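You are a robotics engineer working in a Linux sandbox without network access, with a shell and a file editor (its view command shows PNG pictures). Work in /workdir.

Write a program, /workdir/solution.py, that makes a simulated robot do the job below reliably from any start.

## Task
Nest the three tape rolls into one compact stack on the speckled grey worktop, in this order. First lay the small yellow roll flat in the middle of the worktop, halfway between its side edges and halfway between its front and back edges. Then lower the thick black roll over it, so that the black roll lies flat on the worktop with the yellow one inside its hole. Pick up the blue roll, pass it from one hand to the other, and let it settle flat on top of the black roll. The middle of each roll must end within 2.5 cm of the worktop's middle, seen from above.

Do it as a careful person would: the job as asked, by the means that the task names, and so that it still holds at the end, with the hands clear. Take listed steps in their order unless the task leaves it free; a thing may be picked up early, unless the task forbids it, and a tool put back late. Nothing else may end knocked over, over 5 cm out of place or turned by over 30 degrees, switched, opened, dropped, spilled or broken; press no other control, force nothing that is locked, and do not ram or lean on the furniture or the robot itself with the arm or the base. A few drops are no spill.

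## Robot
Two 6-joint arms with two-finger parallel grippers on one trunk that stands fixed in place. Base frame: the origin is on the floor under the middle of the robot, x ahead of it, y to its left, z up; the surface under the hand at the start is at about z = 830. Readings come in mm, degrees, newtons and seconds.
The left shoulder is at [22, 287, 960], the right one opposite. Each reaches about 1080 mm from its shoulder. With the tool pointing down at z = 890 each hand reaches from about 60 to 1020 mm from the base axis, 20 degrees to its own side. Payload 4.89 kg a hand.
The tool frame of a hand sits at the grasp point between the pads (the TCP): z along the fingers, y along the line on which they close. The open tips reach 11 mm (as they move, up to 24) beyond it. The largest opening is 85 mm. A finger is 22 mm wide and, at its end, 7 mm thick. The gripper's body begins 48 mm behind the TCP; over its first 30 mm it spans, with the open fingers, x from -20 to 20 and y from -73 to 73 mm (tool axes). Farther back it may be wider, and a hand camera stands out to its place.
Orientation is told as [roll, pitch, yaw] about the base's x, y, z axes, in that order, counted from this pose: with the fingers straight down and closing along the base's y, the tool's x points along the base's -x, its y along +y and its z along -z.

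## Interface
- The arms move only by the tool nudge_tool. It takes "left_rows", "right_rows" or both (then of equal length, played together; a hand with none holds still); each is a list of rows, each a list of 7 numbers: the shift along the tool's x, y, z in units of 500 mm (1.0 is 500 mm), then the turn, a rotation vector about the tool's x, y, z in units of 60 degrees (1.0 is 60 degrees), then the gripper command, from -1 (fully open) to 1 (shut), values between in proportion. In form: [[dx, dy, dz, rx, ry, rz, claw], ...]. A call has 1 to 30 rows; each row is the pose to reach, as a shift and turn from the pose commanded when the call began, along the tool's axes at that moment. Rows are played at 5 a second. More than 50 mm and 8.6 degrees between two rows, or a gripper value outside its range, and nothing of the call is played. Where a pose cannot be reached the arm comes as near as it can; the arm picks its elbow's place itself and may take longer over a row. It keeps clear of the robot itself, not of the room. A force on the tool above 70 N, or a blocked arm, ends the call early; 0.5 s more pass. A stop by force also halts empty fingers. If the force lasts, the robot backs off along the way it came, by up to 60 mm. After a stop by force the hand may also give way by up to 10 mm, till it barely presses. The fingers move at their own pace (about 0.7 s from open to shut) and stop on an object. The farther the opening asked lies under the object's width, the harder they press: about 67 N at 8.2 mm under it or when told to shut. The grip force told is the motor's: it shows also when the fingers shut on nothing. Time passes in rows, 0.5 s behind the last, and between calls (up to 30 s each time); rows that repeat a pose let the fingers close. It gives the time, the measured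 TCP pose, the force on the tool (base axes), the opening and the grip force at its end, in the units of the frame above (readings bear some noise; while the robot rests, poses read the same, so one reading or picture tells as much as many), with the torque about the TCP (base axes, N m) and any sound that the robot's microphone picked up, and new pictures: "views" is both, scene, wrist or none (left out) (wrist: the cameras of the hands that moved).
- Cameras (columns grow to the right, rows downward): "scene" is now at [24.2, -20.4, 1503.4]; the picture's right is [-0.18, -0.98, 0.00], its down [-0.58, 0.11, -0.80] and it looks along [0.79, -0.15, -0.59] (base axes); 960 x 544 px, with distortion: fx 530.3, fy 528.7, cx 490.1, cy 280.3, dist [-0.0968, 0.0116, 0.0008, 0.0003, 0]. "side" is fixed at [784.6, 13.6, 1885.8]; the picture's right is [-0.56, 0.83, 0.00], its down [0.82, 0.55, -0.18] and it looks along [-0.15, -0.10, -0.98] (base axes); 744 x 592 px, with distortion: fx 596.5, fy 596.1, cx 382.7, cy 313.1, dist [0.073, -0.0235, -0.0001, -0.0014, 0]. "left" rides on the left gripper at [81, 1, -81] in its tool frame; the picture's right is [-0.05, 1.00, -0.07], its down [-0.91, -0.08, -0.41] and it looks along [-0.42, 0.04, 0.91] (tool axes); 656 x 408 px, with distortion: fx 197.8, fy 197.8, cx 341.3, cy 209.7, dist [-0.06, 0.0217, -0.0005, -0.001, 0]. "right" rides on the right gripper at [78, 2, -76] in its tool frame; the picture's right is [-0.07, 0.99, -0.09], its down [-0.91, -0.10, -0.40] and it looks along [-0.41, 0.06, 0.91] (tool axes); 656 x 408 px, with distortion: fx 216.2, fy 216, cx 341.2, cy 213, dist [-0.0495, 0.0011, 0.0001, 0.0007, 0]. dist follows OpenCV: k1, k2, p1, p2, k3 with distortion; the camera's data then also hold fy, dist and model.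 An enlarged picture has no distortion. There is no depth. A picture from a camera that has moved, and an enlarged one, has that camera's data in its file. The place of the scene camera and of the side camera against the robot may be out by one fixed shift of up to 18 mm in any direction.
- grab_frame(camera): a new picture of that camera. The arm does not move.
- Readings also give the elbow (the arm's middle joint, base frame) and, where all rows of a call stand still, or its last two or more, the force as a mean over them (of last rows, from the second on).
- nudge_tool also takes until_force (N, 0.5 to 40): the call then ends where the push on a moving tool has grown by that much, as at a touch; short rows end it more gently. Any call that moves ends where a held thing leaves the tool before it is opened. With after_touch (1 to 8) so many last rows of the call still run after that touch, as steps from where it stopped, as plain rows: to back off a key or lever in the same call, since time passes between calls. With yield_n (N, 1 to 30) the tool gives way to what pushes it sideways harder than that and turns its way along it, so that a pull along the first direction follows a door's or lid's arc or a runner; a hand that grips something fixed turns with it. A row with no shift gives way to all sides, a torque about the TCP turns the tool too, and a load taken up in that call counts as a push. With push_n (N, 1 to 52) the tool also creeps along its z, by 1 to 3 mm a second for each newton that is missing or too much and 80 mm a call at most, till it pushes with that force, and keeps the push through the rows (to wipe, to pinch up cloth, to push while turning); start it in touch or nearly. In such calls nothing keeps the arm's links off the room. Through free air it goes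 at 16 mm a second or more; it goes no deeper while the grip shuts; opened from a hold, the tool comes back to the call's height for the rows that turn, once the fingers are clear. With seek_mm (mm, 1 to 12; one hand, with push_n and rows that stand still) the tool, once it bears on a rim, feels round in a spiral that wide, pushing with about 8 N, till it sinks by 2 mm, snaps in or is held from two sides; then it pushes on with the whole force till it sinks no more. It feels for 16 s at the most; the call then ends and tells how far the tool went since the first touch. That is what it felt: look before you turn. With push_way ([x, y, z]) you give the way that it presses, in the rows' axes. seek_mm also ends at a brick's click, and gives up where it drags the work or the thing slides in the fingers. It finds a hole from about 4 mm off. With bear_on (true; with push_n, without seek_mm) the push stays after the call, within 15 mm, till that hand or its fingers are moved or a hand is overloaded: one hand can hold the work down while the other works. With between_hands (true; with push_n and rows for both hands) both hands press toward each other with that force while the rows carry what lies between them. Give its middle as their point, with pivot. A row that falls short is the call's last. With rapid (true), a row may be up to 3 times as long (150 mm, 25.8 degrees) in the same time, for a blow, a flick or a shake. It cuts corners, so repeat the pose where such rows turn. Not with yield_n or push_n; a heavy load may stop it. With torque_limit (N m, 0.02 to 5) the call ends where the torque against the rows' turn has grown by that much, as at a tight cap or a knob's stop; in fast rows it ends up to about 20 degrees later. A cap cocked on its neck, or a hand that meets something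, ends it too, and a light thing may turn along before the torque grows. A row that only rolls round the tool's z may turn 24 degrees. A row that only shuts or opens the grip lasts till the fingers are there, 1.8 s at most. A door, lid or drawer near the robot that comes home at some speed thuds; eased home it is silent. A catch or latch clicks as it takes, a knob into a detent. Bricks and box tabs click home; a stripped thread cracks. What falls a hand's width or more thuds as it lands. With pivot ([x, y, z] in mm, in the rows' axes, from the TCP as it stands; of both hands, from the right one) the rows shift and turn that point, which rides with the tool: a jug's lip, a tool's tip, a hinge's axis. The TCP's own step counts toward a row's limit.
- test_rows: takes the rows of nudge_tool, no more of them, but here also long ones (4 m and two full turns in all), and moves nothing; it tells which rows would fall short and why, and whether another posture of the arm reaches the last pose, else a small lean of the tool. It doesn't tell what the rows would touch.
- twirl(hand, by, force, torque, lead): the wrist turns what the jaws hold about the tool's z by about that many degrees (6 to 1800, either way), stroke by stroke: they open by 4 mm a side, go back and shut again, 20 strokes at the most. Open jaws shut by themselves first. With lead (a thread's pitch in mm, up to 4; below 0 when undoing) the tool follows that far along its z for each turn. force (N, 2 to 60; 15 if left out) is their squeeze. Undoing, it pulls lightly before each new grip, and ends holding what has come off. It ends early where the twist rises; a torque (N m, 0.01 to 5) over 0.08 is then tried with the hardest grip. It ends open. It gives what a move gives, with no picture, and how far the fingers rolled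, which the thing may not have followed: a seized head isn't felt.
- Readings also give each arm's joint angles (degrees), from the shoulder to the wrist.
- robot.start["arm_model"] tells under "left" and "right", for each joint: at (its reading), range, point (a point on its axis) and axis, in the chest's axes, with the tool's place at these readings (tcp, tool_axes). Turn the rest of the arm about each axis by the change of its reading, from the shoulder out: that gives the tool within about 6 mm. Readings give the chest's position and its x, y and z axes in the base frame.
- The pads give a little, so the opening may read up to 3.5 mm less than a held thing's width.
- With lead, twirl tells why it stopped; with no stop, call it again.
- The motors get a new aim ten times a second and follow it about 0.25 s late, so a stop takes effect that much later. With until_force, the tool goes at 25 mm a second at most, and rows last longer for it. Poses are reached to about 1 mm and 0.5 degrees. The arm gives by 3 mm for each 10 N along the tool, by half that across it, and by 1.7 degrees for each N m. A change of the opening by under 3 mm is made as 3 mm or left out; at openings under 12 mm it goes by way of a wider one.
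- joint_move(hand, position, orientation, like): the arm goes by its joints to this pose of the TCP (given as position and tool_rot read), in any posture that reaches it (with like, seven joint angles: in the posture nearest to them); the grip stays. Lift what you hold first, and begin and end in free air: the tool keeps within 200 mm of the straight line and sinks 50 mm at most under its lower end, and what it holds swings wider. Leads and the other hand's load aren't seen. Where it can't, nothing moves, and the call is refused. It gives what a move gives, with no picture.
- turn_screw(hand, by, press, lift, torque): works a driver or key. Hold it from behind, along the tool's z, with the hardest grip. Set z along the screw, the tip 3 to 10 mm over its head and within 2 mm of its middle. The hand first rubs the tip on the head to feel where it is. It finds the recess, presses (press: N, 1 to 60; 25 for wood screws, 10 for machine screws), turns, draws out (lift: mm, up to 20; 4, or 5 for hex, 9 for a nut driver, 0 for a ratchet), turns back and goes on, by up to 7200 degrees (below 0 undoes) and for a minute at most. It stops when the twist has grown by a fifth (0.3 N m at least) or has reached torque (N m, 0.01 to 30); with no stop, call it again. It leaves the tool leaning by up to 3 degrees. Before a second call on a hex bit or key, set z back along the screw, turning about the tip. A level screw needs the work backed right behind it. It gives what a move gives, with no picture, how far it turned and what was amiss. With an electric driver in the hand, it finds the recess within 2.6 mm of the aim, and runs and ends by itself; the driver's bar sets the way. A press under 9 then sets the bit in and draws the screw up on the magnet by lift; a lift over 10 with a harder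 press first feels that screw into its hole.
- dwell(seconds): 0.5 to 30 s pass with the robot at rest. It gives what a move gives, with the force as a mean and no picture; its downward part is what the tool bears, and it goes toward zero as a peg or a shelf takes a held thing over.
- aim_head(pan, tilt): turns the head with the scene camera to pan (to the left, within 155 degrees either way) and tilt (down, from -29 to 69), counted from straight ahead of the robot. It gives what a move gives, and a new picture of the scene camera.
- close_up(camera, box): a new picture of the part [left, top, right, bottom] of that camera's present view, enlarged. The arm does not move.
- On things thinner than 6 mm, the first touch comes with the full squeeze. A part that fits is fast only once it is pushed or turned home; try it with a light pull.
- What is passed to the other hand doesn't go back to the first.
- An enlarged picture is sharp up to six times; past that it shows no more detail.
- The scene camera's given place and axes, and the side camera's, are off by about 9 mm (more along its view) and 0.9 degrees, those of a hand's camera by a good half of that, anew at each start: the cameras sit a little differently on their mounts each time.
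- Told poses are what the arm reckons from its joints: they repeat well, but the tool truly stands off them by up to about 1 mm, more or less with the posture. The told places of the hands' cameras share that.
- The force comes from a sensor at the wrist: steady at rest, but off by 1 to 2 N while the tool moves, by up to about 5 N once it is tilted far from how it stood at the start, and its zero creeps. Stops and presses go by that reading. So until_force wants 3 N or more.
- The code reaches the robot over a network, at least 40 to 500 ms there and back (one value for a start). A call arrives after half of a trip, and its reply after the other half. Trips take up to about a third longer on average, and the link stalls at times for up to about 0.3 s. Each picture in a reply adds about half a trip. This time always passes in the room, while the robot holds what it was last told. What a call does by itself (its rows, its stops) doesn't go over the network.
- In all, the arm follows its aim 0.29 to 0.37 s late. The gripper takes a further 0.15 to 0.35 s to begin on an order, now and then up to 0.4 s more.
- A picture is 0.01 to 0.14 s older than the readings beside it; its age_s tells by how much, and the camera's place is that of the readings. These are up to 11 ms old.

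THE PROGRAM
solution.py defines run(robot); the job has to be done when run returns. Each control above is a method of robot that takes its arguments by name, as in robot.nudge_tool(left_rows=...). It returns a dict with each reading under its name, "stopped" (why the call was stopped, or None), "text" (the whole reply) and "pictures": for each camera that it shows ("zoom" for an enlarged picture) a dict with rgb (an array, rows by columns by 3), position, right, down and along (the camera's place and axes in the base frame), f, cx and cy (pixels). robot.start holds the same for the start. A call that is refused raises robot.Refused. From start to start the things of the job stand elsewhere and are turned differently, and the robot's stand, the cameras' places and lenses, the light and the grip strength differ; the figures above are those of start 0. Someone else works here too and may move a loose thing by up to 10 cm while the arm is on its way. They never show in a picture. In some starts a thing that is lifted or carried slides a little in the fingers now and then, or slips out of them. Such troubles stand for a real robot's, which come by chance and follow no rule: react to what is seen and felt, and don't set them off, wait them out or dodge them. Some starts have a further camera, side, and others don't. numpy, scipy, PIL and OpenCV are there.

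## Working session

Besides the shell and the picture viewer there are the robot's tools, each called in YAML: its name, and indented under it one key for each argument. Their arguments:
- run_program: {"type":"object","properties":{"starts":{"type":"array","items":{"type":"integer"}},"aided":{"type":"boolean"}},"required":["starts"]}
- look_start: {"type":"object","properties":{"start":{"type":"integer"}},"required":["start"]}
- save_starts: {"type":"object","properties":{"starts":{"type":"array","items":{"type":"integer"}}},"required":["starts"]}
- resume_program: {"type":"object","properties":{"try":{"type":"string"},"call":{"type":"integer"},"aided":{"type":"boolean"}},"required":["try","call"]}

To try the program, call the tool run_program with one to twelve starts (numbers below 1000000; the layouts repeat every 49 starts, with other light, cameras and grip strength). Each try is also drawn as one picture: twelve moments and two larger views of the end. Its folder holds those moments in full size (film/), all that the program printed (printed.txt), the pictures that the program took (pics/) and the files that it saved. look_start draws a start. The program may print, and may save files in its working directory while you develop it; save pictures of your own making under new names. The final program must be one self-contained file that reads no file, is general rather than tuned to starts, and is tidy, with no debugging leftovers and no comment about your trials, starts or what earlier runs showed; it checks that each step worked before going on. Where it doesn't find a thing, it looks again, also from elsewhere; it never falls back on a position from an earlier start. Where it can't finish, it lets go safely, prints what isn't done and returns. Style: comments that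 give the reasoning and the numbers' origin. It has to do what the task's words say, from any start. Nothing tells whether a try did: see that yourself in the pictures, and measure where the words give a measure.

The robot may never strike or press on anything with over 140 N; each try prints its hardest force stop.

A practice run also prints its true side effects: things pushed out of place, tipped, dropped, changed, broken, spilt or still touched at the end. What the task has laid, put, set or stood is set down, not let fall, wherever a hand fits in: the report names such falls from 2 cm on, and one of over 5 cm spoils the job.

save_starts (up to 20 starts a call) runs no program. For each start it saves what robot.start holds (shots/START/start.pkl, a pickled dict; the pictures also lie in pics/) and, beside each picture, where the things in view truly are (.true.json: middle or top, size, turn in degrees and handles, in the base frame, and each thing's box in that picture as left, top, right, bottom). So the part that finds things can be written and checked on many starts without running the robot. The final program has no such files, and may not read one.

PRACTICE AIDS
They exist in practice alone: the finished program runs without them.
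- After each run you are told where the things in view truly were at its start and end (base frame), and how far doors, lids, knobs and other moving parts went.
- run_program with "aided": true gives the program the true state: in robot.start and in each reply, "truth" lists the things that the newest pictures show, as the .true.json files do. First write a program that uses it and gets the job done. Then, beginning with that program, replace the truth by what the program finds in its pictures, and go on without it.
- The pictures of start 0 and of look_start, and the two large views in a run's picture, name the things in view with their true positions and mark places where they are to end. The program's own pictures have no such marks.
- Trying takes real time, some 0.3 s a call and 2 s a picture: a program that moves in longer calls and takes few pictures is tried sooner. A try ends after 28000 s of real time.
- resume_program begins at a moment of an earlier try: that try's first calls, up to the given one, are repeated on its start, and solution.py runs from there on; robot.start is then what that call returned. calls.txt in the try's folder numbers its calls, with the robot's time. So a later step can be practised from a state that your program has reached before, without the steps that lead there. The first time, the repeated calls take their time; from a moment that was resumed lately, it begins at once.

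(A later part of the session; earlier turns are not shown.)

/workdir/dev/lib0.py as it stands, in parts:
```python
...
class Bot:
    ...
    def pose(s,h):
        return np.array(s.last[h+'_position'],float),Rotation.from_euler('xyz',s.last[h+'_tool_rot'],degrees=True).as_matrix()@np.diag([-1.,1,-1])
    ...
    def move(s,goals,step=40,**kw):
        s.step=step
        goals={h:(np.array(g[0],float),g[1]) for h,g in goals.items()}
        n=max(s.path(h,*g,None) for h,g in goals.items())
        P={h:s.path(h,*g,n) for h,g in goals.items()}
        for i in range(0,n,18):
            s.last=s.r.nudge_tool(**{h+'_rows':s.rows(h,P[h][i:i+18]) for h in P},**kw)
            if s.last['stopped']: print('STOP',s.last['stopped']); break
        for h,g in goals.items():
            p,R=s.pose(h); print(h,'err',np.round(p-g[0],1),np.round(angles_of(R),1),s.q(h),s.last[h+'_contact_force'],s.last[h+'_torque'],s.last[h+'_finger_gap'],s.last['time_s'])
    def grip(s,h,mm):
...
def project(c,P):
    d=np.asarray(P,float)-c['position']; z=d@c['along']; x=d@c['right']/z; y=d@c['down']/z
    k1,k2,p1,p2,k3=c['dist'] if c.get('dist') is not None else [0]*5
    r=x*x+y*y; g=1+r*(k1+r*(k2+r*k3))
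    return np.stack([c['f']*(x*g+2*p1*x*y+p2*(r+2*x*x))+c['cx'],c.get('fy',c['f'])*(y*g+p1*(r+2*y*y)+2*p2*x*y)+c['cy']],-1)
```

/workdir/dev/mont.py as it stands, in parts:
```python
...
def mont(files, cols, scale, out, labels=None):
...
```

run_program:
  starts: [0]
  aided: true

```text
start 0: the program ran to its end; ended at 98 s after 115 calls; force stops 0; side effects: none; picture: runs/004_start0/film.png
truly, at the start (base frame, mm): insulating tape middle [647.0, -59.0, 839.0], turned -126.0 degrees; hobby chest worktop top [878.0, -162.0, 830.0], turned -138.0 degrees; duct tape middle [864.0, 19.0, 853.0], turned -134.0 degrees; masking tape middle [747.0, -115.0, 842.0], turned 43.0 degrees; purple filament spool middle [637.0, -592.0, 880.0], turned -125.0 degrees; paint brush middle [863.0, -354.0, 838.0], turned -67.0 degrees; green filament spool middle [495.0, -673.0, 880.0], turned -129.0 degrees; mug middle [1011.0, -275.0, 878.0], turned 84.0 degrees
truly, at the end (base frame, mm): insulating tape middle [878.0, -162.0, 839.0], turned -140.0 degrees; hobby chest worktop top [878.0, -162.0, 830.0], turned -138.0 degrees; duct tape middle [876.0, -166.0, 853.0], turned -143.0 degrees; masking tape middle [877.0, -164.0, 888.0], turned -69.0 degrees; purple filament spool middle [637.0, -592.0, 880.0], turned -125.0 degrees; green filament spool middle [495.0, -673.0, 880.0], turned -129.0 degrees; paint brush middle [863.0, -354.0, 838.0], turned -67.0 degrees
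truly, parts that move: top hobby chest drawer slides from 0 (shut) to 424 (open) mm: 0 at the start, 0 to 0 on the way, 0 at the end; second hobby chest drawer slides from 0 (shut) to 424 (open) mm: 0 at the start, 0 to 0 on the way, 0 at the end; third hobby chest drawer slides from 0 (shut) to 424 (open) mm: 0 at the start, 0 to 0 on the way, 0 at the end
], 0), ('mask', [678.0, -162.0, 909.0], 1)]
right err [-0.8  0.3  0.4] [90. 35.  0.] [ -2.1  30.8  89.4 118.7  55.   87.4] [-2.1, -1.9, -0.5] [0.22, -0.28, -0.16] 42.3 75.6
ho [('insu', [878.0, -162.0, 839.0], 0), ('duct', [876.0, -165.0, 853.0], 0), ('mask', [678.0, -163.0, 909.0], 1)]
ho [('insu', [878.0, -162.0, 839.0], 0), ('duct', [876.0, -165.0, 853.0], 0), ('mask', [678.0, -163.0, 909.0], 1)]
right grip 0 19.9 67.1 [-3.4, 0.5, -0.7] [0.17, -0.75, -0.7] None
ho2 [('insu', [878.0, -162.0, 839.0], 0), ('duct', [876.0, -165.0, 853.0], 0), ('mask', [678.0, -163.0, 909.0], 1)]
left grip 42 42.0 0.0 [0.2, 0.2, 0.3] [-0.03, 0.02, 0.02] None
left err [-0.6  0.   0.2] [-90.   25.3   0. ] [ 26.2  32.5  72.7 117.   67.5 118.6] [0.5, -0.3, 0.3] [0.0, 0.04, -0.01] 42.0 81.8
left err [-1.6 -0.8  0.9] [-59.9  10.    0.2] [ -6.5  -7.4 112.1 108.9  80.9 113.9] [-0.6, -0.1, -0.2] [0.0, -0.11, 0.03] 42.0 84.7
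ho3 [('insu', [878.0, -162.0, 839.0], 0), ('duct', [876.0, -165.0, 853.0], 0), ('mask', [677.0, -164.0, 910.0], 1)]
right err [0.7 0.4 0. ] [22.5 35.  -0.2] [  2.3  41.1  78.1 152.5  78.7 163.2] [-0.5, -0.2, -1.6] [-0.04, -0.12, -0.02] 19.6 87.5
over masking tape [('insu', [878.0, -162.0, 839.0], 0), ('duct', [876.0, -165.0, 853.0], 0), ('mask', [877.0, -163.0, 929.0], 1)]
over masking tape [('insu', [878.0, -162.0, 839.0], 0), ('duct', [876.0, -165.0, 853.0], 0), ('mask', [877.0, -163.0, 929.0], 1)]
STOP stopped in row 16 (right hand): the force on the tool changed by as much as was asked; the commanded pose now lies on the row's line, as far along as the tool got
right err [0.4 0.2 4.5] [22.6 35.  -0.3] [  2.2  44.   79.7 157.   78.7 163.1] [0.2, 0.2, 0.6] [-0.11, -0.06, -0.03] 19.6 91.8
time_s: 91.8
left_position: [518.8, 299.1, 1050.8]
left_tool_rot: [-0.2, 9.8, 120.1]
left_contact_force: [0.1, -0.4, -0.2]
left_torque: [0.04, -0.02, 0.03]
left_finger_gap: 42.0
left_gripper_force: 0.
right grip 40 40.2 0.1 [-0.3, 0.3, 0.3] [-0.05, -0.05, -0.05] None
rel masking tape [('insu', [878.0, -162.0, 839.0], 0), ('duct', [876.0, -166.0, 853.0], 0), ('mask', [877.0, -164.0, 888.0], 0)]
right err [-0.9 -0.8 -0.4] [22.6 35.1 -0.3] [  1.9  37.8  79.7 150.9  78.5 162.8] [-0.5, 0.8, -0.5] [-0.08, -0.14, -0.1] 40.2 95.3
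done masking tape [('insu', [878.0, -162.0, 839.0], 0), ('duct', [876.0, -166.0, 853.0], 0), ('mask', [877.0, -164.0, 888.0], 0)]
right err [ 0.1 -1.4 -0.7] [60.  10.5  0.1] [ -7.1  -7.2 112.2 109.   80.3 113.2] [-0.9, 0.1, 0.3] [-0.03, -0.15, -0.01] 40.2 98.1
```

```bash
cd /workdir; d=$(ls -d runs/* | tail -1); echo $d; grep -v "err" $d/printed.txt | cut -c1-260
```

```text
runs/004_start0
pre insulating tape [('insu', [647.0, -59.0, 839.0], 0), ('duct', [864.0, 19.0, 853.0], 0), ('mask', [747.0, -115.0, 842.0], 0)]
right grip 0 54.2 64.6 [-0.3, -0.4, 0.2] [0.03, -0.05, 0.03] None
grip insulating tape [('insu', [647.0, -59.0, 839.0], 0), ('duct', [864.0, 19.0, 853.0], 0), ('mask', [747.0, -115.0, 842.0], 0)]
held insulating tape [('insu', [646.0, -59.0, 898.0], 0), ('duct', [864.0, 19.0, 853.0], 0), ('mask', [747.0, -115.0, 842.0], 0)]
held insulating tape [('insu', [647.0, -59.0, 898.0], 0), ('duct', [864.0, 19.0, 853.0], 0), ('mask', [747.0, -115.0, 842.0], 0)]
over insulating tape [('insu', [878.0, -162.0, 878.0], 0), ('duct', [864.0, 19.0, 853.0], 0), ('mask', [747.0, -115.0, 842.0], 0)]
over insulating tape [('insu', [878.0, -162.0, 878.0], 0), ('duct', [864.0, 19.0, 853.0], 0), ('mask', [747.0, -115.0, 842.0], 0)]
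STOP stopped in row 16 (right hand): the force on the tool changed by as much as was asked; the commanded pose now lies on the row's line, as far along as the tool got
time_s: 26.4
left_position: [520.0, 299.7, 1050.3]
left_tool_rot: [0.1, 10.0, 120.0]
left_contact_force: [0.2, -0.1, -1.0]
left_torque: [-0.03, -0.01, 0.01]
left_finger_gap: 85.0
left_gripper_force: 0
right grip 85 84.7 0.0 [-0.3, 0.0, -0.2] [-0.02, -0.07, 0.01] None
rel insulating tape [('insu', [878.0, -162.0, 839.0], 0), ('duct', [864.0, 19.0, 853.0], 0), ('mask', [747.0, -115.0, 842.0], 0)]
done insulating tape [('insu', [878.0, -162.0, 839.0], 0), ('duct', [864.0, 19.0, 853.0], 0), ('mask', [747.0, -115.0, 842.0], 0)]
pre duct tape [('insu', [878.0, -162.0, 839.0], 0), ('duct', [864.0, 19.0, 853.0], 0), ('mask', [747.0, -115.0, 842.0], 0)]
left grip 0 21.3 67.1 [2.0, -0.7, -0.6] [-0.22, -0.08, -0.05] None
grip duct tape [('insu', [878.0, -162.0, 839.0], 0), ('duct', [862.0, 16.0, 853.0], 0), ('mask', [747.0, -115.0, 842.0], 0)]
held duct tape [('insu', [878.0, -162.0, 839.0], 0), ('duct', [863.0, 16.0, 913.0], 0), ('mask', [747.0, -115.0, 842.0], 0)]
held duct tape [('insu', [878.0, -162.0, 839.0], 0), ('duct', [863.0, 16.0, 913.0], 0), ('mask', [747.0, -115.0, 842.0], 0)]
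over duct tape [('insu', [878.0, -162.0, 839.0], 0), ('duct', [875.0, -165.0, 893.0], 0), ('mask', [747.0, -115.0, 842.0], 0)]
over duct tape [('insu', [878.0, -162.0, 839.0], 0), ('duct', [875.0, -164.0, 893.0], 0), ('mask', [747.0, -115.0, 842.0], 0)]
STOP stopped in row 15 (left hand): the force on the tool changed by as much as was asked; the commanded pose now lies on the row's line, as far along as the tool got
time_s: 52.6
left_position: [843.7, -193.1, 878.4]
left_tool_rot: [0.2, 39.9, 139.5]
left_contact_force: [2.2, 0.6, -3.1]
left_torque: [-0.23, 0.21, -0.15]
left_finger_gap: 21.3
left_gripper_force: 67
left grip 40 40.2 0.0 [2.1, 0.7, -1.5] [-0.19, 0.11, -0.15] None
rel duct tape [('insu', [878.0, -162.0, 839.0], 0), ('duct', [876.0, -165.0, 853.0], 0), ('mask', [747.0, -115.0, 842.0], 0)]
done duct tape [('insu', [878.0, -162.0, 839.0], 0), ('duct', [876.0, -165.0, 853.0], 0), ('mask', [747.0, -115.0, 842.0], 0)]
pre masking tape [('insu', [878.0, -162.0, 839.0], 0), ('duct', [876.0, -165.0, 853.0], 0), ('mask', [747.0, -115.0, 842.0], 0)]
left grip 0 19.2 66.3 [0.1, -1.3, 0.0] [0.01, 0.05, 0.05] None
grip masking tape [('insu', [878.0, -162.0, 839.0], 0), ('duct', [876.0, -165.0, 853.0], 0), ('mask', [745.0, -116.0, 843.0], 1)]
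held masking tape [('insu', [878.0, -162.0, 839.0], 0), ('duct', [876.0, -165.0, 853.0], 0), ('mask', [746.0, -116.0, 903.0], 1)]
held masking tape [('insu', [878.0, -162.0, 839.0], 0), ('duct', [876.0, -165.0, 853.0], 0), ('mask', [746.0, -116.0, 903.0], 1)]
ho [('insu', [878.0, -162.0, 839.0], 0), ('duct', [876.0, -165.0, 853.0], 0), ('mask', [677.0, -163.0, 909.0], 1)]
10 45 every row is in reach
10 60 every row is in reach
10 75 every row is in reach
10 90 every row is in reach
10 105 every row is in reach
20 45 every row is in reach
20 60 every row is in reach
20 75 every row is in reach
20 90 every row is in reach
20 105 every row is in reach
30 45 every row is in reach
30 60 every row is in reach
30 75 every row is in reach
30 90 every row is in reach
30 105 every row is in reach
40 45 every row is in reach
40 60 every row is in reach
40 75 every row is in reach
40 90 every row is in reach
40 105 every row is in reach
dict_keys(['stopped', 'text', 'every row is in reach', 'truth', 'pictures'])
ho [('insu', [878.0, -162.0, 839.0], 0), ('duct', [876.0, -165.0, 853.0], 0), ('mask', [678.0, -162.0, 909.0], 1)]
ho [('insu', [878.0, -162.0, 839.0], 0), ('duct', [876.0, -165.0, 853.0], 0), ('mask', [678.0, -163.0, 909.0], 1)]
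ho [('insu', [878.0, -162.0, 839.0], 0), ('duct', [876.0, -165.0, 853.0], 0), ('mask', [678.0, -163.0, 909.0], 1)]
right grip 0 19.9 67.1 [-3.4, 0.5, -0.7] [0.17, -0.75, -0.7] None
ho2 [('insu', [878.0, -162.0, 839.0], 0), ('duct', [876.0, -165.0, 853.0], 0), ('mask', [678.0, -163.0, 909.0], 1)]
left grip 42 42.0 0.0 [0.2, 0.2, 0.3] [-0.03, 0.02, 0.02] None
ho3 [('insu', [878.0, -162.0, 839.0], 0), ('duct', [876.0, -165.0, 853.0], 0), ('mask', [677.0, -164.0, 910.0], 1)]
over masking tape [('insu', [878.0, -162.0, 839.0], 0), ('duct', [876.0, -165.0, 853.0], 0), ('mask', [877.0, -163.0, 929.0], 1)]
over masking tape [('insu', [878.0, -162.0, 839.0], 0), ('duct', [876.0, -165.0, 853.0], 0), ('mask', [877.0, -163.0, 929.0], 1)]
STOP stopped in row 16 (right hand): the force on the tool changed by as much as was asked; the commanded pose now lies on the row's line, as far along as the tool got
time_s: 91.8
left_position: [518.8, 299.1, 1050.8]
left_tool_rot: [-0.2, 9.8, 120.1]
left_contact_force: [0.1, -0.4, -0.2]
left_torque: [0.04, -0.02, 0.03]
left_finger_gap: 42.0
left_gripper_force: 0.
right grip 40 40.2 0.1 [-0.3, 0.3, 0.3] [-0.05, -0.05, -0.05] None
rel masking tape [('insu', [878.0, -162.0, 839.0], 0), ('duct', [876.0, -166.0, 853.0], 0), ('mask', [877.0, -164.0, 888.0], 0)]
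done masking tape [('insu', [878.0, -162.0, 839.0], 0), ('duct', [876.0, -166.0, 853.0], 0), ('mask', [877.0, -164.0, 888.0], 0)]
```

```bash
cd /workdir/dev; python3 -c "
import pickle; from mont import mont
S=pickle.load(open('../runs/004_start0/S.pkl','rb'))
sel=[s for s in S if (s['tag'],s['cam']) in [('pre insulating tape','right'),('held insulating tape','right'),('pre duct tape','left'),('held duct tape','left'),('over duct tape','left'),('over duct tape','scene'),('done duct tape','left'),('ho','right'),('ho','scene'),('ho','side'),('over masking tape','right'),('done masking tape','right')]]
mont([s['pic']['rgb'][:440,max(0,s['pic']['rgb'].shape[1]//2-328):,::-1][:,:656] for s in sel],4,.7,'m1.jpg',[s['tag']+' '+s['cam'] for s in sel])"
```

```text
(no output)
```

View /workdir/dev/m1.jpg

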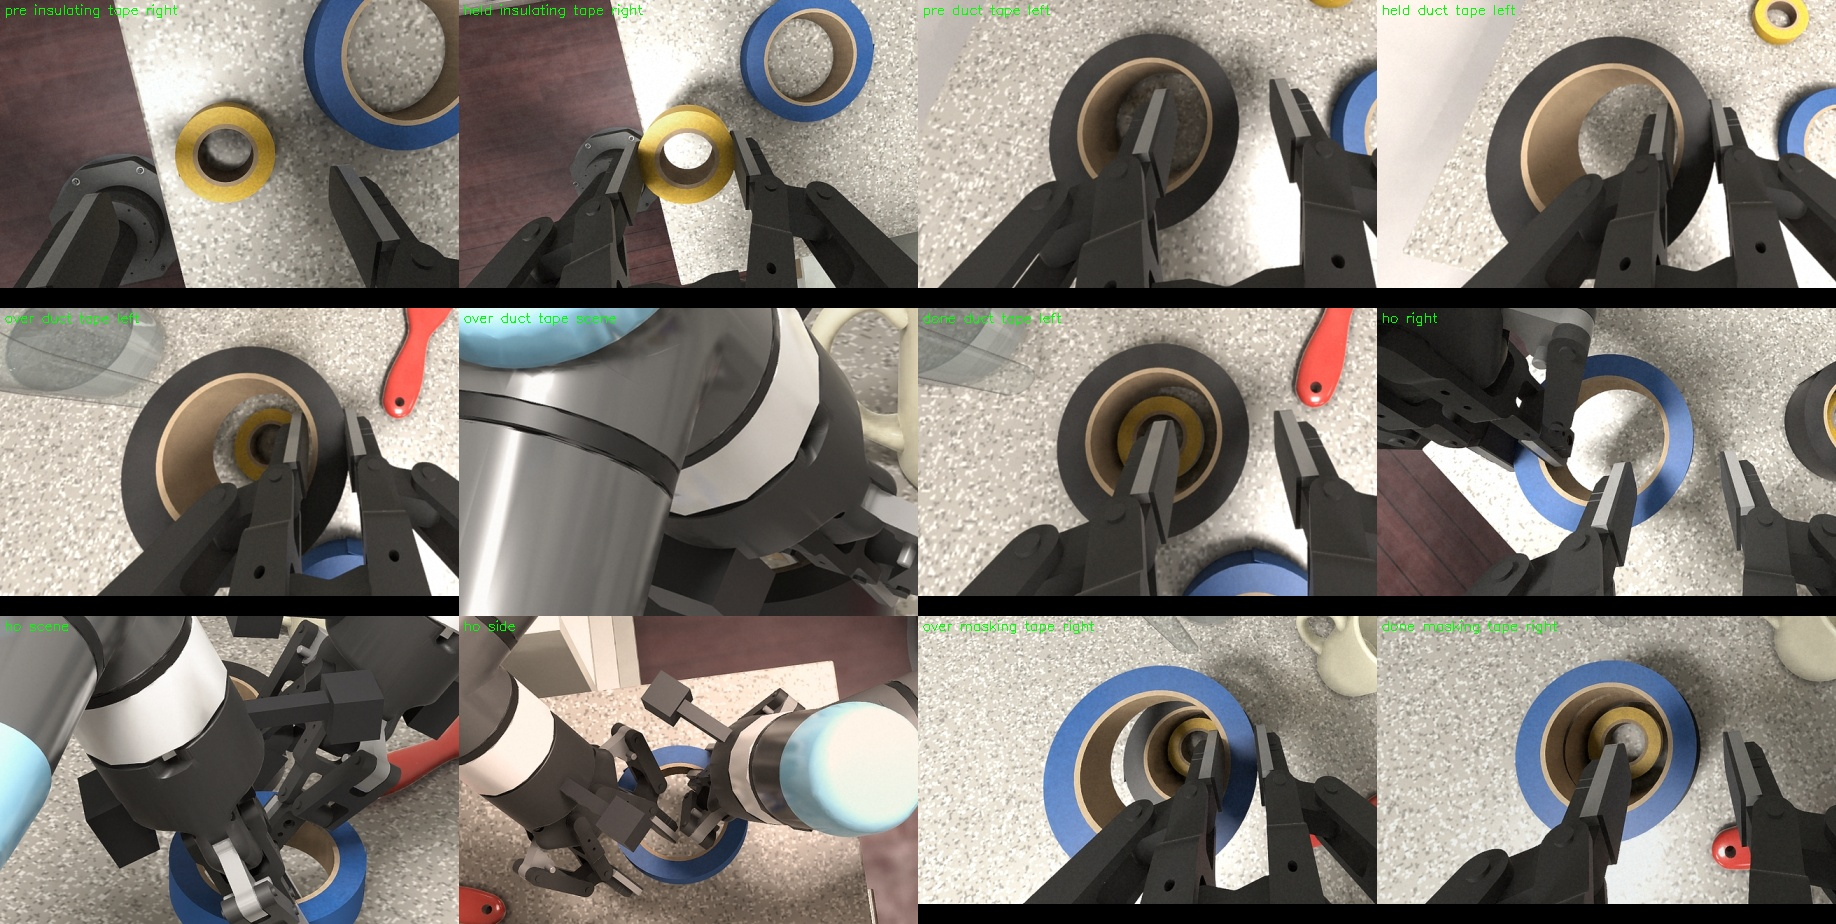

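```bash
cd /workdir/dev; cat > aided2.py <<'E'
def run(robot):
    b=Bot(robot); T={}; S=[]
    def upd(r):
        for t in r.get('truth',[]): T[t['name']]=t
    upd(robot.start)
    c=np.array(T['hobby chest worktop']['top']); up=np.array([0,0,1.])
    def keep(tag,cam,r):
        upd(r)
        for k,p in r['pictures'].items(): S.append(dict(tag=tag,cam=cam,pic=p,truth=dict(T),last={k:v for k,v in b.last.items() if k!='pictures'}))
        return p
    def zoom(tag,cam,p,P):
        uv=project(p,P); H,W=p['rgb'].shape[:2]
        return keep(tag,cam,robot.close_up(camera=cam,box=[int(x) for x in np.clip(np.r_[uv.min(0),uv.max(0)],0,[W,H,W,H])]))
    z=max(b.pose(h)[0][2] for h in b.kin)
    b.move({'left':([400,380,z],(-60,0)),'right':([400,-450,z],(60,0))})
    r=robot.aim_head(pan=-5,tilt=38); b.last=r; p=keep('head','scene',r)
    zoom('wide','scene',p,[[x,y,zz] for x,y in ((430,-80),(900,520),(900,-700),(1430,-80)) for zz in (780,960)])
    zoom('table','scene',p,c+470*np.array([[1,0,0],[0,1,0],[-1,0,0],[0,-1,0]]))
    for d in ([1,0,0],[0,1,0],[-1,0,0],[0,-1,0]):
        zoom('tile','scene',p,c+210*np.array(d)+260*np.array([[1,0,0],[0,1,0],[-1,0,0],[0,-1,0]]))
    for h,s in (('right',1),('left',-1)):
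        for pos,hd,lean in (([700-c[0],-90-c[1],z-c[2]],45,30),([-150,-60*s,170],110,25),([-110,-20*s,170],55,5),([-200,-90*s,150],45,55),([-30,-20*s,200],45,40)):
            b.move({h:(c+pos,(hd*s,lean))})
            keep('cal',h,robot.grab_frame(camera=h))
            keep('calz',h,robot.close_up(camera=h,box=[110,10,550,280]))
        b.move({h:([400,380 if h=='left' else -450,z],(60*s,0))})
    pickle.dump(S,open('S.pkl','wb'))
    pickle.dump(robot.start,open('start.pkl','wb'))
E
sed -i "s/p,R=s.pose(h); print(h,'err'/p,R=s.pose(h); np.linalg.norm(p-g[0])>3 and print(h,'err'/" lib0.py; cat lib0.py aided2.py > ../solution.py; df -h /workdir | tail -1
```

```text
/dev/vda        252G  1.7G   80G   3% /
```

run_program:
  starts: [1,6,8,9,17,25,32,35]
  aided: true

```text
start 1: the program ran to its end; ended at 58 s after 40 calls; force stops 0; side effects: none; picture: runs/005_start1/film.png
truly, at the start (base frame, mm): insulating tape middle [856.0, 131.0, 938.0], turned 170.0 degrees; hobby chest worktop top [948.0, 36.0, 928.0], turned -129.0 degrees; duct tape middle [889.0, 305.0, 954.0], turned 42.0 degrees; masking tape middle [630.0, -32.0, 941.0], turned 41.0 degrees; purple filament spool middle [759.0, -479.0, 984.0], turned -47.0 degrees; green filament spool middle [572.0, -601.0, 984.0], turned -139.0 degrees
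truly, at the end (base frame, mm): insulating tape middle [856.0, 131.0, 938.0], turned 170.0 degrees; hobby chest worktop top [948.0, 36.0, 928.0], turned -129.0 degrees; duct tape middle [889.0, 305.0, 954.0], turned 42.0 degrees; masking tape middle [630.0, -32.0, 941.0], turned 41.0 degrees; lid middle [431.0, -723.0, 1061.0], turned -129.0 degrees; green filament spool middle [572.0, -601.0, 984.0], turned -139.0 degrees; silica bead jar middle [431.0, -723.0, 1013.0], turned -129.0 degrees; purple filament spool middle [759.0, -479.0, 984.0], turned -47.0 degrees; white desiccant cup middle [321.0, -841.0, 998.0], turned -129.0 degrees
truly, parts that move: top hobby chest drawer slides from 0 (shut) to 479 (open) mm: 0 at the start, 0 to 0 on the way, 0 at the end
right err [-12.1 -11.3   0.2] [69.  10.5 -0.3] [ 18.   62.9   1.4  71.2  82.1 129.5] [-0.7, 0.4, 0.2] [-0.07, -0.11, 0.01] 85.3 20.9

start 6: the program ran to its end; ended at 61 s after 41 calls; force stops 0; side effects: none; picture: runs/005_start6/film.png
truly, at the start (base frame, mm): insulating tape middle [841.0, -125.0, 865.0], turned 152.0 degrees; hobby chest worktop top [903.0, -201.0, 856.0], turned -139.0 degrees; duct tape middle [910.0, 55.0, 880.0], turned 78.0 degrees; masking tape middle [702.0, -223.0, 868.0], turned 145.0 degrees; purple filament spool middle [644.0, -613.0, 907.0], turned -51.0 degrees; paint brush middle [861.0, -463.0, 864.0], turned -91.0 degrees
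truly, at the end (base frame, mm): insulating tape middle [841.0, -125.0, 865.0], turned 152.0 degrees; hobby chest worktop top [903.0, -201.0, 856.0], turned -139.0 degrees; duct tape middle [910.0, 55.0, 880.0], turned 78.0 degrees; masking tape middle [702.0, -223.0, 868.0], turned 145.0 degrees; purple filament spool middle [644.0, -613.0, 907.0], turned -51.0 degrees; green filament spool middle [480.0, -746.0, 907.0], turned -140.0 degrees; lid middle [324.0, -798.0, 977.0], turned -139.0 degrees; silica bead jar middle [324.0, -798.0, 933.0], turned -139.0 degrees
truly, parts that move: top hobby chest drawer slides from 0 (shut) to 434 (open) mm: 0 at the start, 0 to 0 on the way, 0 at the end; second hobby chest drawer slides from 0 (shut) to 434 (open) mm: 0 at the start, 0 to 0 on the way, 0 at the end
right err [ 0.3 -1.3 -3.6] [60.2  0.6 -0.1] [-28.8 -24.3 105.9  81.7  89.4  91. ] [0.7, 0.0, 0.2] [0.03, 0.11, 0.0] 85.2 34.3
left err [-20.   20.   -0.7] [-81.3  14.6   0.3] [ 27.7  67.5   4.6  81.   78.5 127.4] [0.1, 0.1, 0.3] [-0.04, 0.03, 0.0] 85.2 46.0

start 8: the program ran to its end; ended at 47 s after 40 calls; force stops 0; side effects: none; picture: runs/005_start8/film.png
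truly, at the start (base frame, mm): insulating tape middle [707.0, 75.0, 828.0], turned 56.0 degrees; hobby chest worktop top [920.0, 19.0, 819.0], turned -131.0 degrees; duct tape middle [1006.0, 235.0, 842.0], turned -134.0 degrees; masking tape middle [613.0, -16.0, 831.0], turned 18.0 degrees; purple filament spool middle [712.0, -447.0, 868.0], turned -31.0 degrees; green filament spool middle [575.0, -530.0, 868.0], turned -141.0 degrees
truly, at the end (base frame, mm): insulating tape middle [707.0, 75.0, 828.0], turned 56.0 degrees; hobby chest worktop top [920.0, 19.0, 819.0], turned -131.0 degrees; duct tape middle [1006.0, 235.0, 842.0], turned -134.0 degrees; masking tape middle [613.0, -16.0, 831.0], turned 18.0 degrees; lid middle [449.0, -632.0, 936.0], turned -131.0 degrees; silica bead jar middle [449.0, -632.0, 894.0], turned -131.0 degrees; green filament spool middle [575.0, -530.0, 868.0], turned -141.0 degrees; white desiccant cup middle [349.0, -733.0, 884.0], turned -131.0 degrees; purple filament spool middle [712.0, -447.0, 868.0], turned -31.0 degrees
truly, parts that move: top hobby chest drawer slides from 0 (shut) to 419 (open) mm: 0 at the start, 0 to 0 on the way, 0 at the end; second hobby chest drawer slides from 0 (shut) to 419 (open) mm: 0 at the start, 0 to 0 on the way, 0 at the end
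left err [ 0.8  1.6 -2.6] [-44.9  29.7   0. ] [ 26.2  29.3  66.7 124.4  80.8 163.6] [1.8, -0.7, 0.0] [0.13, 0.29, -0.06] 85.2 29.9

start 9: the program ran to its end; ended at 43 s after 40 calls; force stops 0; side effects: none; picture: runs/005_start9/film.png
truly, at the start (base frame, mm): insulating tape middle [655.0, -242.0, 835.0], turned -69.0 degrees; hobby chest worktop top [846.0, -131.0, 826.0], turned -139.0 degrees; duct tape middle [926.0, 89.0, 848.0], turned -38.0 degrees; masking tape middle [583.0, -139.0, 837.0], turned -117.0 degrees; purple filament spool middle [562.0, -454.0, 875.0], turned -97.0 degrees; green filament spool middle [425.0, -628.0, 875.0], turned -149.0 degrees; paint brush middle [756.0, -349.0, 833.0], turned -75.0 degrees
truly, at the end (base frame, mm): insulating tape middle [655.0, -242.0, 835.0], turned -69.0 degrees; hobby chest worktop top [846.0, -131.0, 826.0], turned -139.0 degrees; duct tape middle [926.0, 89.0, 848.0], turned -38.0 degrees; masking tape middle [583.0, -139.0, 837.0], turned -117.0 degrees; purple filament spool middle [562.0, -454.0, 875.0], turned -97.0 degrees; green filament spool middle [425.0, -628.0, 875.0], turned -149.0 degrees; lid middle [284.0, -713.0, 943.0], turned -139.0 degrees; silica bead jar middle [284.0, -713.0, 900.0], turned -139.0 degrees
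truly, parts that move: top hobby chest drawer slides from 0 (shut) to 422 (open) mm: 0 at the start, 0 to 0 on the way, 0 at the end; second hobby chest drawer slides from 0 (shut) to 422 (open) mm: 0 at the start, 0 to 0 on the way, 0 at the end

start 17: the program ran to its end; ended at 62 s after 40 calls; force stops 0; side effects: none; picture: runs/005_start17/film.png
truly, at the start (base frame, mm): insulating tape middle [928.0, -67.0, 892.0], turned -20.0 degrees; hobby chest worktop top [871.0, -16.0, 882.0], turned -131.0 degrees; duct tape middle [843.0, 297.0, 907.0], turned -116.0 degrees; masking tape middle [580.0, -83.0, 895.0], turned -125.0 degrees
truly, at the end (base frame, mm): insulating tape middle [928.0, -67.0, 892.0], turned -20.0 degrees; hobby chest worktop top [871.0, -16.0, 882.0], turned -131.0 degrees; duct tape middle [843.0, 297.0, 907.0], turned -116.0 degrees; masking tape middle [580.0, -83.0, 895.0], turned -125.0 degrees; lid middle [359.0, -725.0, 1009.0], turned -131.0 degrees; green filament spool middle [504.0, -656.0, 935.0], turned -161.0 degrees; silica bead jar middle [359.0, -725.0, 963.0], turned -131.0 degrees; purple filament spool middle [672.0, -467.0, 935.0], turned -74.0 degrees
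truly, parts that move: top hobby chest drawer slides from 0 (shut) to 456 (open) mm: 0 at the start, 0 to 0 on the way, 0 at the end; second hobby chest drawer slides from 0 (shut) to 456 (open) mm: 0 at the start, 0 to 0 on the way, 0 at the end
right err [-1.9  1.3 -3.8] [59.8  0.7 -0.3] [-28.6 -23.5  98.6  75.4  89.3  91.6] [0.1, 0.0, -0.4] [0.01, 0.01, 0.01] 85.1 36.0

start 25: the program ran to its end; ended at 44 s after 41 calls; force stops 0; side effects: none; picture: runs/005_start25/film.png
truly, at the start (base frame, mm): insulating tape middle [661.0, -114.0, 919.0], turned -5.0 degrees; hobby chest worktop top [912.0, -227.0, 909.0], turned -141.0 degrees; duct tape middle [852.0, -29.0, 934.0], turned -131.0 degrees; masking tape middle [728.0, -253.0, 922.0], turned 130.0 degrees; purple filament spool middle [551.0, -578.0, 964.0], turned -40.0 degrees
truly, at the end (base frame, mm): insulating tape middle [661.0, -114.0, 919.0], turned -5.0 degrees; hobby chest worktop top [912.0, -227.0, 909.0], turned -141.0 degrees; duct tape middle [852.0, -29.0, 934.0], turned -131.0 degrees; masking tape middle [728.0, -253.0, 922.0], turned 130.0 degrees; purple filament spool middle [551.0, -578.0, 964.0], turned -40.0 degrees; green filament spool middle [392.0, -758.0, 964.0], turned 160.0 degrees
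truly, parts that move: top hobby chest drawer slides from 0 (shut) to 467 (open) mm: 0 at the start, 0 to 0 on the way, 0 at the end
right err [-0.7  2.1 -2.7] [59.5  0.5 -0.1] [-28.3 -22.   93.   71.2  89.5  92.3] [-0.2, -0.1, -0.4] [0.03, 0.0, 0.0] 85.3 24.7
left err [ 2.1  2.1 -0.8] [-44.8  30.    0.4] [ 26.3  30.1  48.8 107.7  81.3 163.8] [-0.4, 0.5, 1.3] [0.02, 0.04, 0.03] 85.3 29.1
left err [-11.4  13.2  26.5] [-99.2  26.1   0.2] [ 24.4  63.7   1.9  73.2  64.9 106.9] [-0.6, 0.8, 0.8] [-0.06, -0.09, 0.06] 85.3 31.6
left err [-48.9  49.1  23.8] [-95.9  24.6   0.6] [ 25.2  62.1   5.8  77.1  67.1 111.3] [-0.7, 0.7, 1.2] [-0.04, -0.1, 0.05] 85.3 33.5
left err [-14.    5.9  -3.6] [-45.3  41.5   0.4] [ 27.3  69.7   3.3 113.2  78.5 166.3] [-0.4, 0.9, 2.0] [0.06, 0.1, 0.03] 85.3 38.3

start 32: the program ran to its end; ended at 48 s after 40 calls; force stops 0; side effects: none; picture: runs/005_start32/film.png
truly, at the start (base frame, mm): insulating tape middle [981.0, -192.0, 831.0], turned -161.0 degrees; hobby chest worktop top [914.0, -120.0, 823.0], turned -135.0 degrees; duct tape middle [991.0, -2.0, 845.0], turned 43.0 degrees; masking tape middle [659.0, -171.0, 835.0], turned -44.0 degrees; purple filament spool middle [655.0, -513.0, 872.0], turned -75.0 degrees; paint brush middle [832.0, -338.0, 830.0], turned -84.0 degrees
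truly, at the end (base frame, mm): insulating tape middle [981.0, -192.0, 831.0], turned -161.0 degrees; hobby chest worktop top [914.0, -120.0, 823.0], turned -135.0 degrees; duct tape middle [991.0, -2.0, 845.0], turned 43.0 degrees; masking tape middle [659.0, -171.0, 835.0], turned -44.0 degrees; lid middle [394.0, -731.0, 939.0], turned -135.0 degrees; green filament spool middle [528.0, -638.0, 872.0], turned -145.0 degrees; purple filament spool middle [655.0, -513.0, 872.0], turned -75.0 degrees; silica bead jar middle [394.0, -731.0, 897.0], turned -135.0 degrees; white desiccant cup middle [287.0, -823.0, 886.0], turned -135.0 degrees
truly, parts that move: top hobby chest drawer slides from 0 (shut) to 418 (open) mm: 0 at the start, 0 to 0 on the way, 0 at the end; second hobby chest drawer slides from 0 (shut) to 418 (open) mm: 0 at the start, 0 to 0 on the way, 0 at the end
right err [-1.6  1.8 -3.9] [59.9  0.5 -0.4] [-28.4 -25.4 115.9  90.9  89.5  91.7] [0.4, -0.1, -0.7] [0.01, 0.06, -0.01] 85.1 26.1
left err [-2.6  1.7 -1.1] [-56.6   5.6   0.1] [ 25.7  69.6   3.1  77.6  87.2 149.2] [0.2, -0.5, 0.2] [0.09, 0.03, 0.0] 85.1 37.3

start 35: the program ran to its end; ended at 42 s after 40 calls; force stops 0; side effects: none; picture: runs/005_start35/film.png
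truly, at the start (base frame, mm): insulating tape middle [808.0, 56.0, 831.0], turned -118.0 degrees; hobby chest worktop top [927.0, -123.0, 823.0], turned -138.0 degrees; duct tape middle [996.0, 67.0, 846.0], turned -135.0 degrees; masking tape middle [632.0, -119.0, 835.0], turned 130.0 degrees; purple filament spool middle [678.0, -549.0, 872.0], turned -87.0 degrees; paint brush middle [837.0, -370.0, 831.0], turned -61.0 degrees
truly, at the end (base frame, mm): insulating tape middle [808.0, 56.0, 831.0], turned -118.0 degrees; hobby chest worktop top [927.0, -123.0, 823.0], turned -138.0 degrees; duct tape middle [996.0, 67.0, 846.0], turned -135.0 degrees; masking tape middle [632.0, -119.0, 835.0], turned 130.0 degrees; lid middle [376.0, -724.0, 941.0], turned -138.0 degrees; silica bead jar middle [376.0, -724.0, 898.0], turned -138.0 degrees; green filament spool middle [547.0, -693.0, 872.0], turned -155.0 degrees; purple filament spool middle [678.0, -549.0, 872.0], turned -87.0 degrees
truly, parts that move: top hobby chest drawer slides from 0 (shut) to 426 (open) mm: 0 at the start, 0 to 0 on the way, 0 at the end; second hobby chest drawer slides from 0 (shut) to 426 (open) mm: 0 at the start, 0 to 0 on the way, 0 at the end
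left err [-5.5  6.2  0. ] [-61.8   7.9   0.1] [ 24.8  68.4   6.1  80.9  85.3 143.2] [0.1, 0.6, 0.9] [-0.08, 0.04, 0.0] 85.0 32.7
left err [-1.5 -1.7 -2. ] [-59.9   0.3   0. ] [-16.4 -24.7 108.5  84.   89.7 103.7] [0.0, -0.1, 0.2] [0.02, 0.02, 0.0] 85.0 41.9
```

```bash
cd /workdir/dev; python3 -c "
import pickle; from mont import mont
N=[1,6,8,9,17,25,32,35]
ims=[]
for n in N:
    S=pickle.load(open(f'../runs/005_start{n}/S.pkl','rb'))
    ims+=[s['pic']['rgb'][...,::-1] for s in S if s['tag']=='wide']
ims.append(S[0]['pic']['rgb'][...,::-1])
mont(ims,3,.66,'m1.jpg',N+['head'])"
```

```text
(no output)
```

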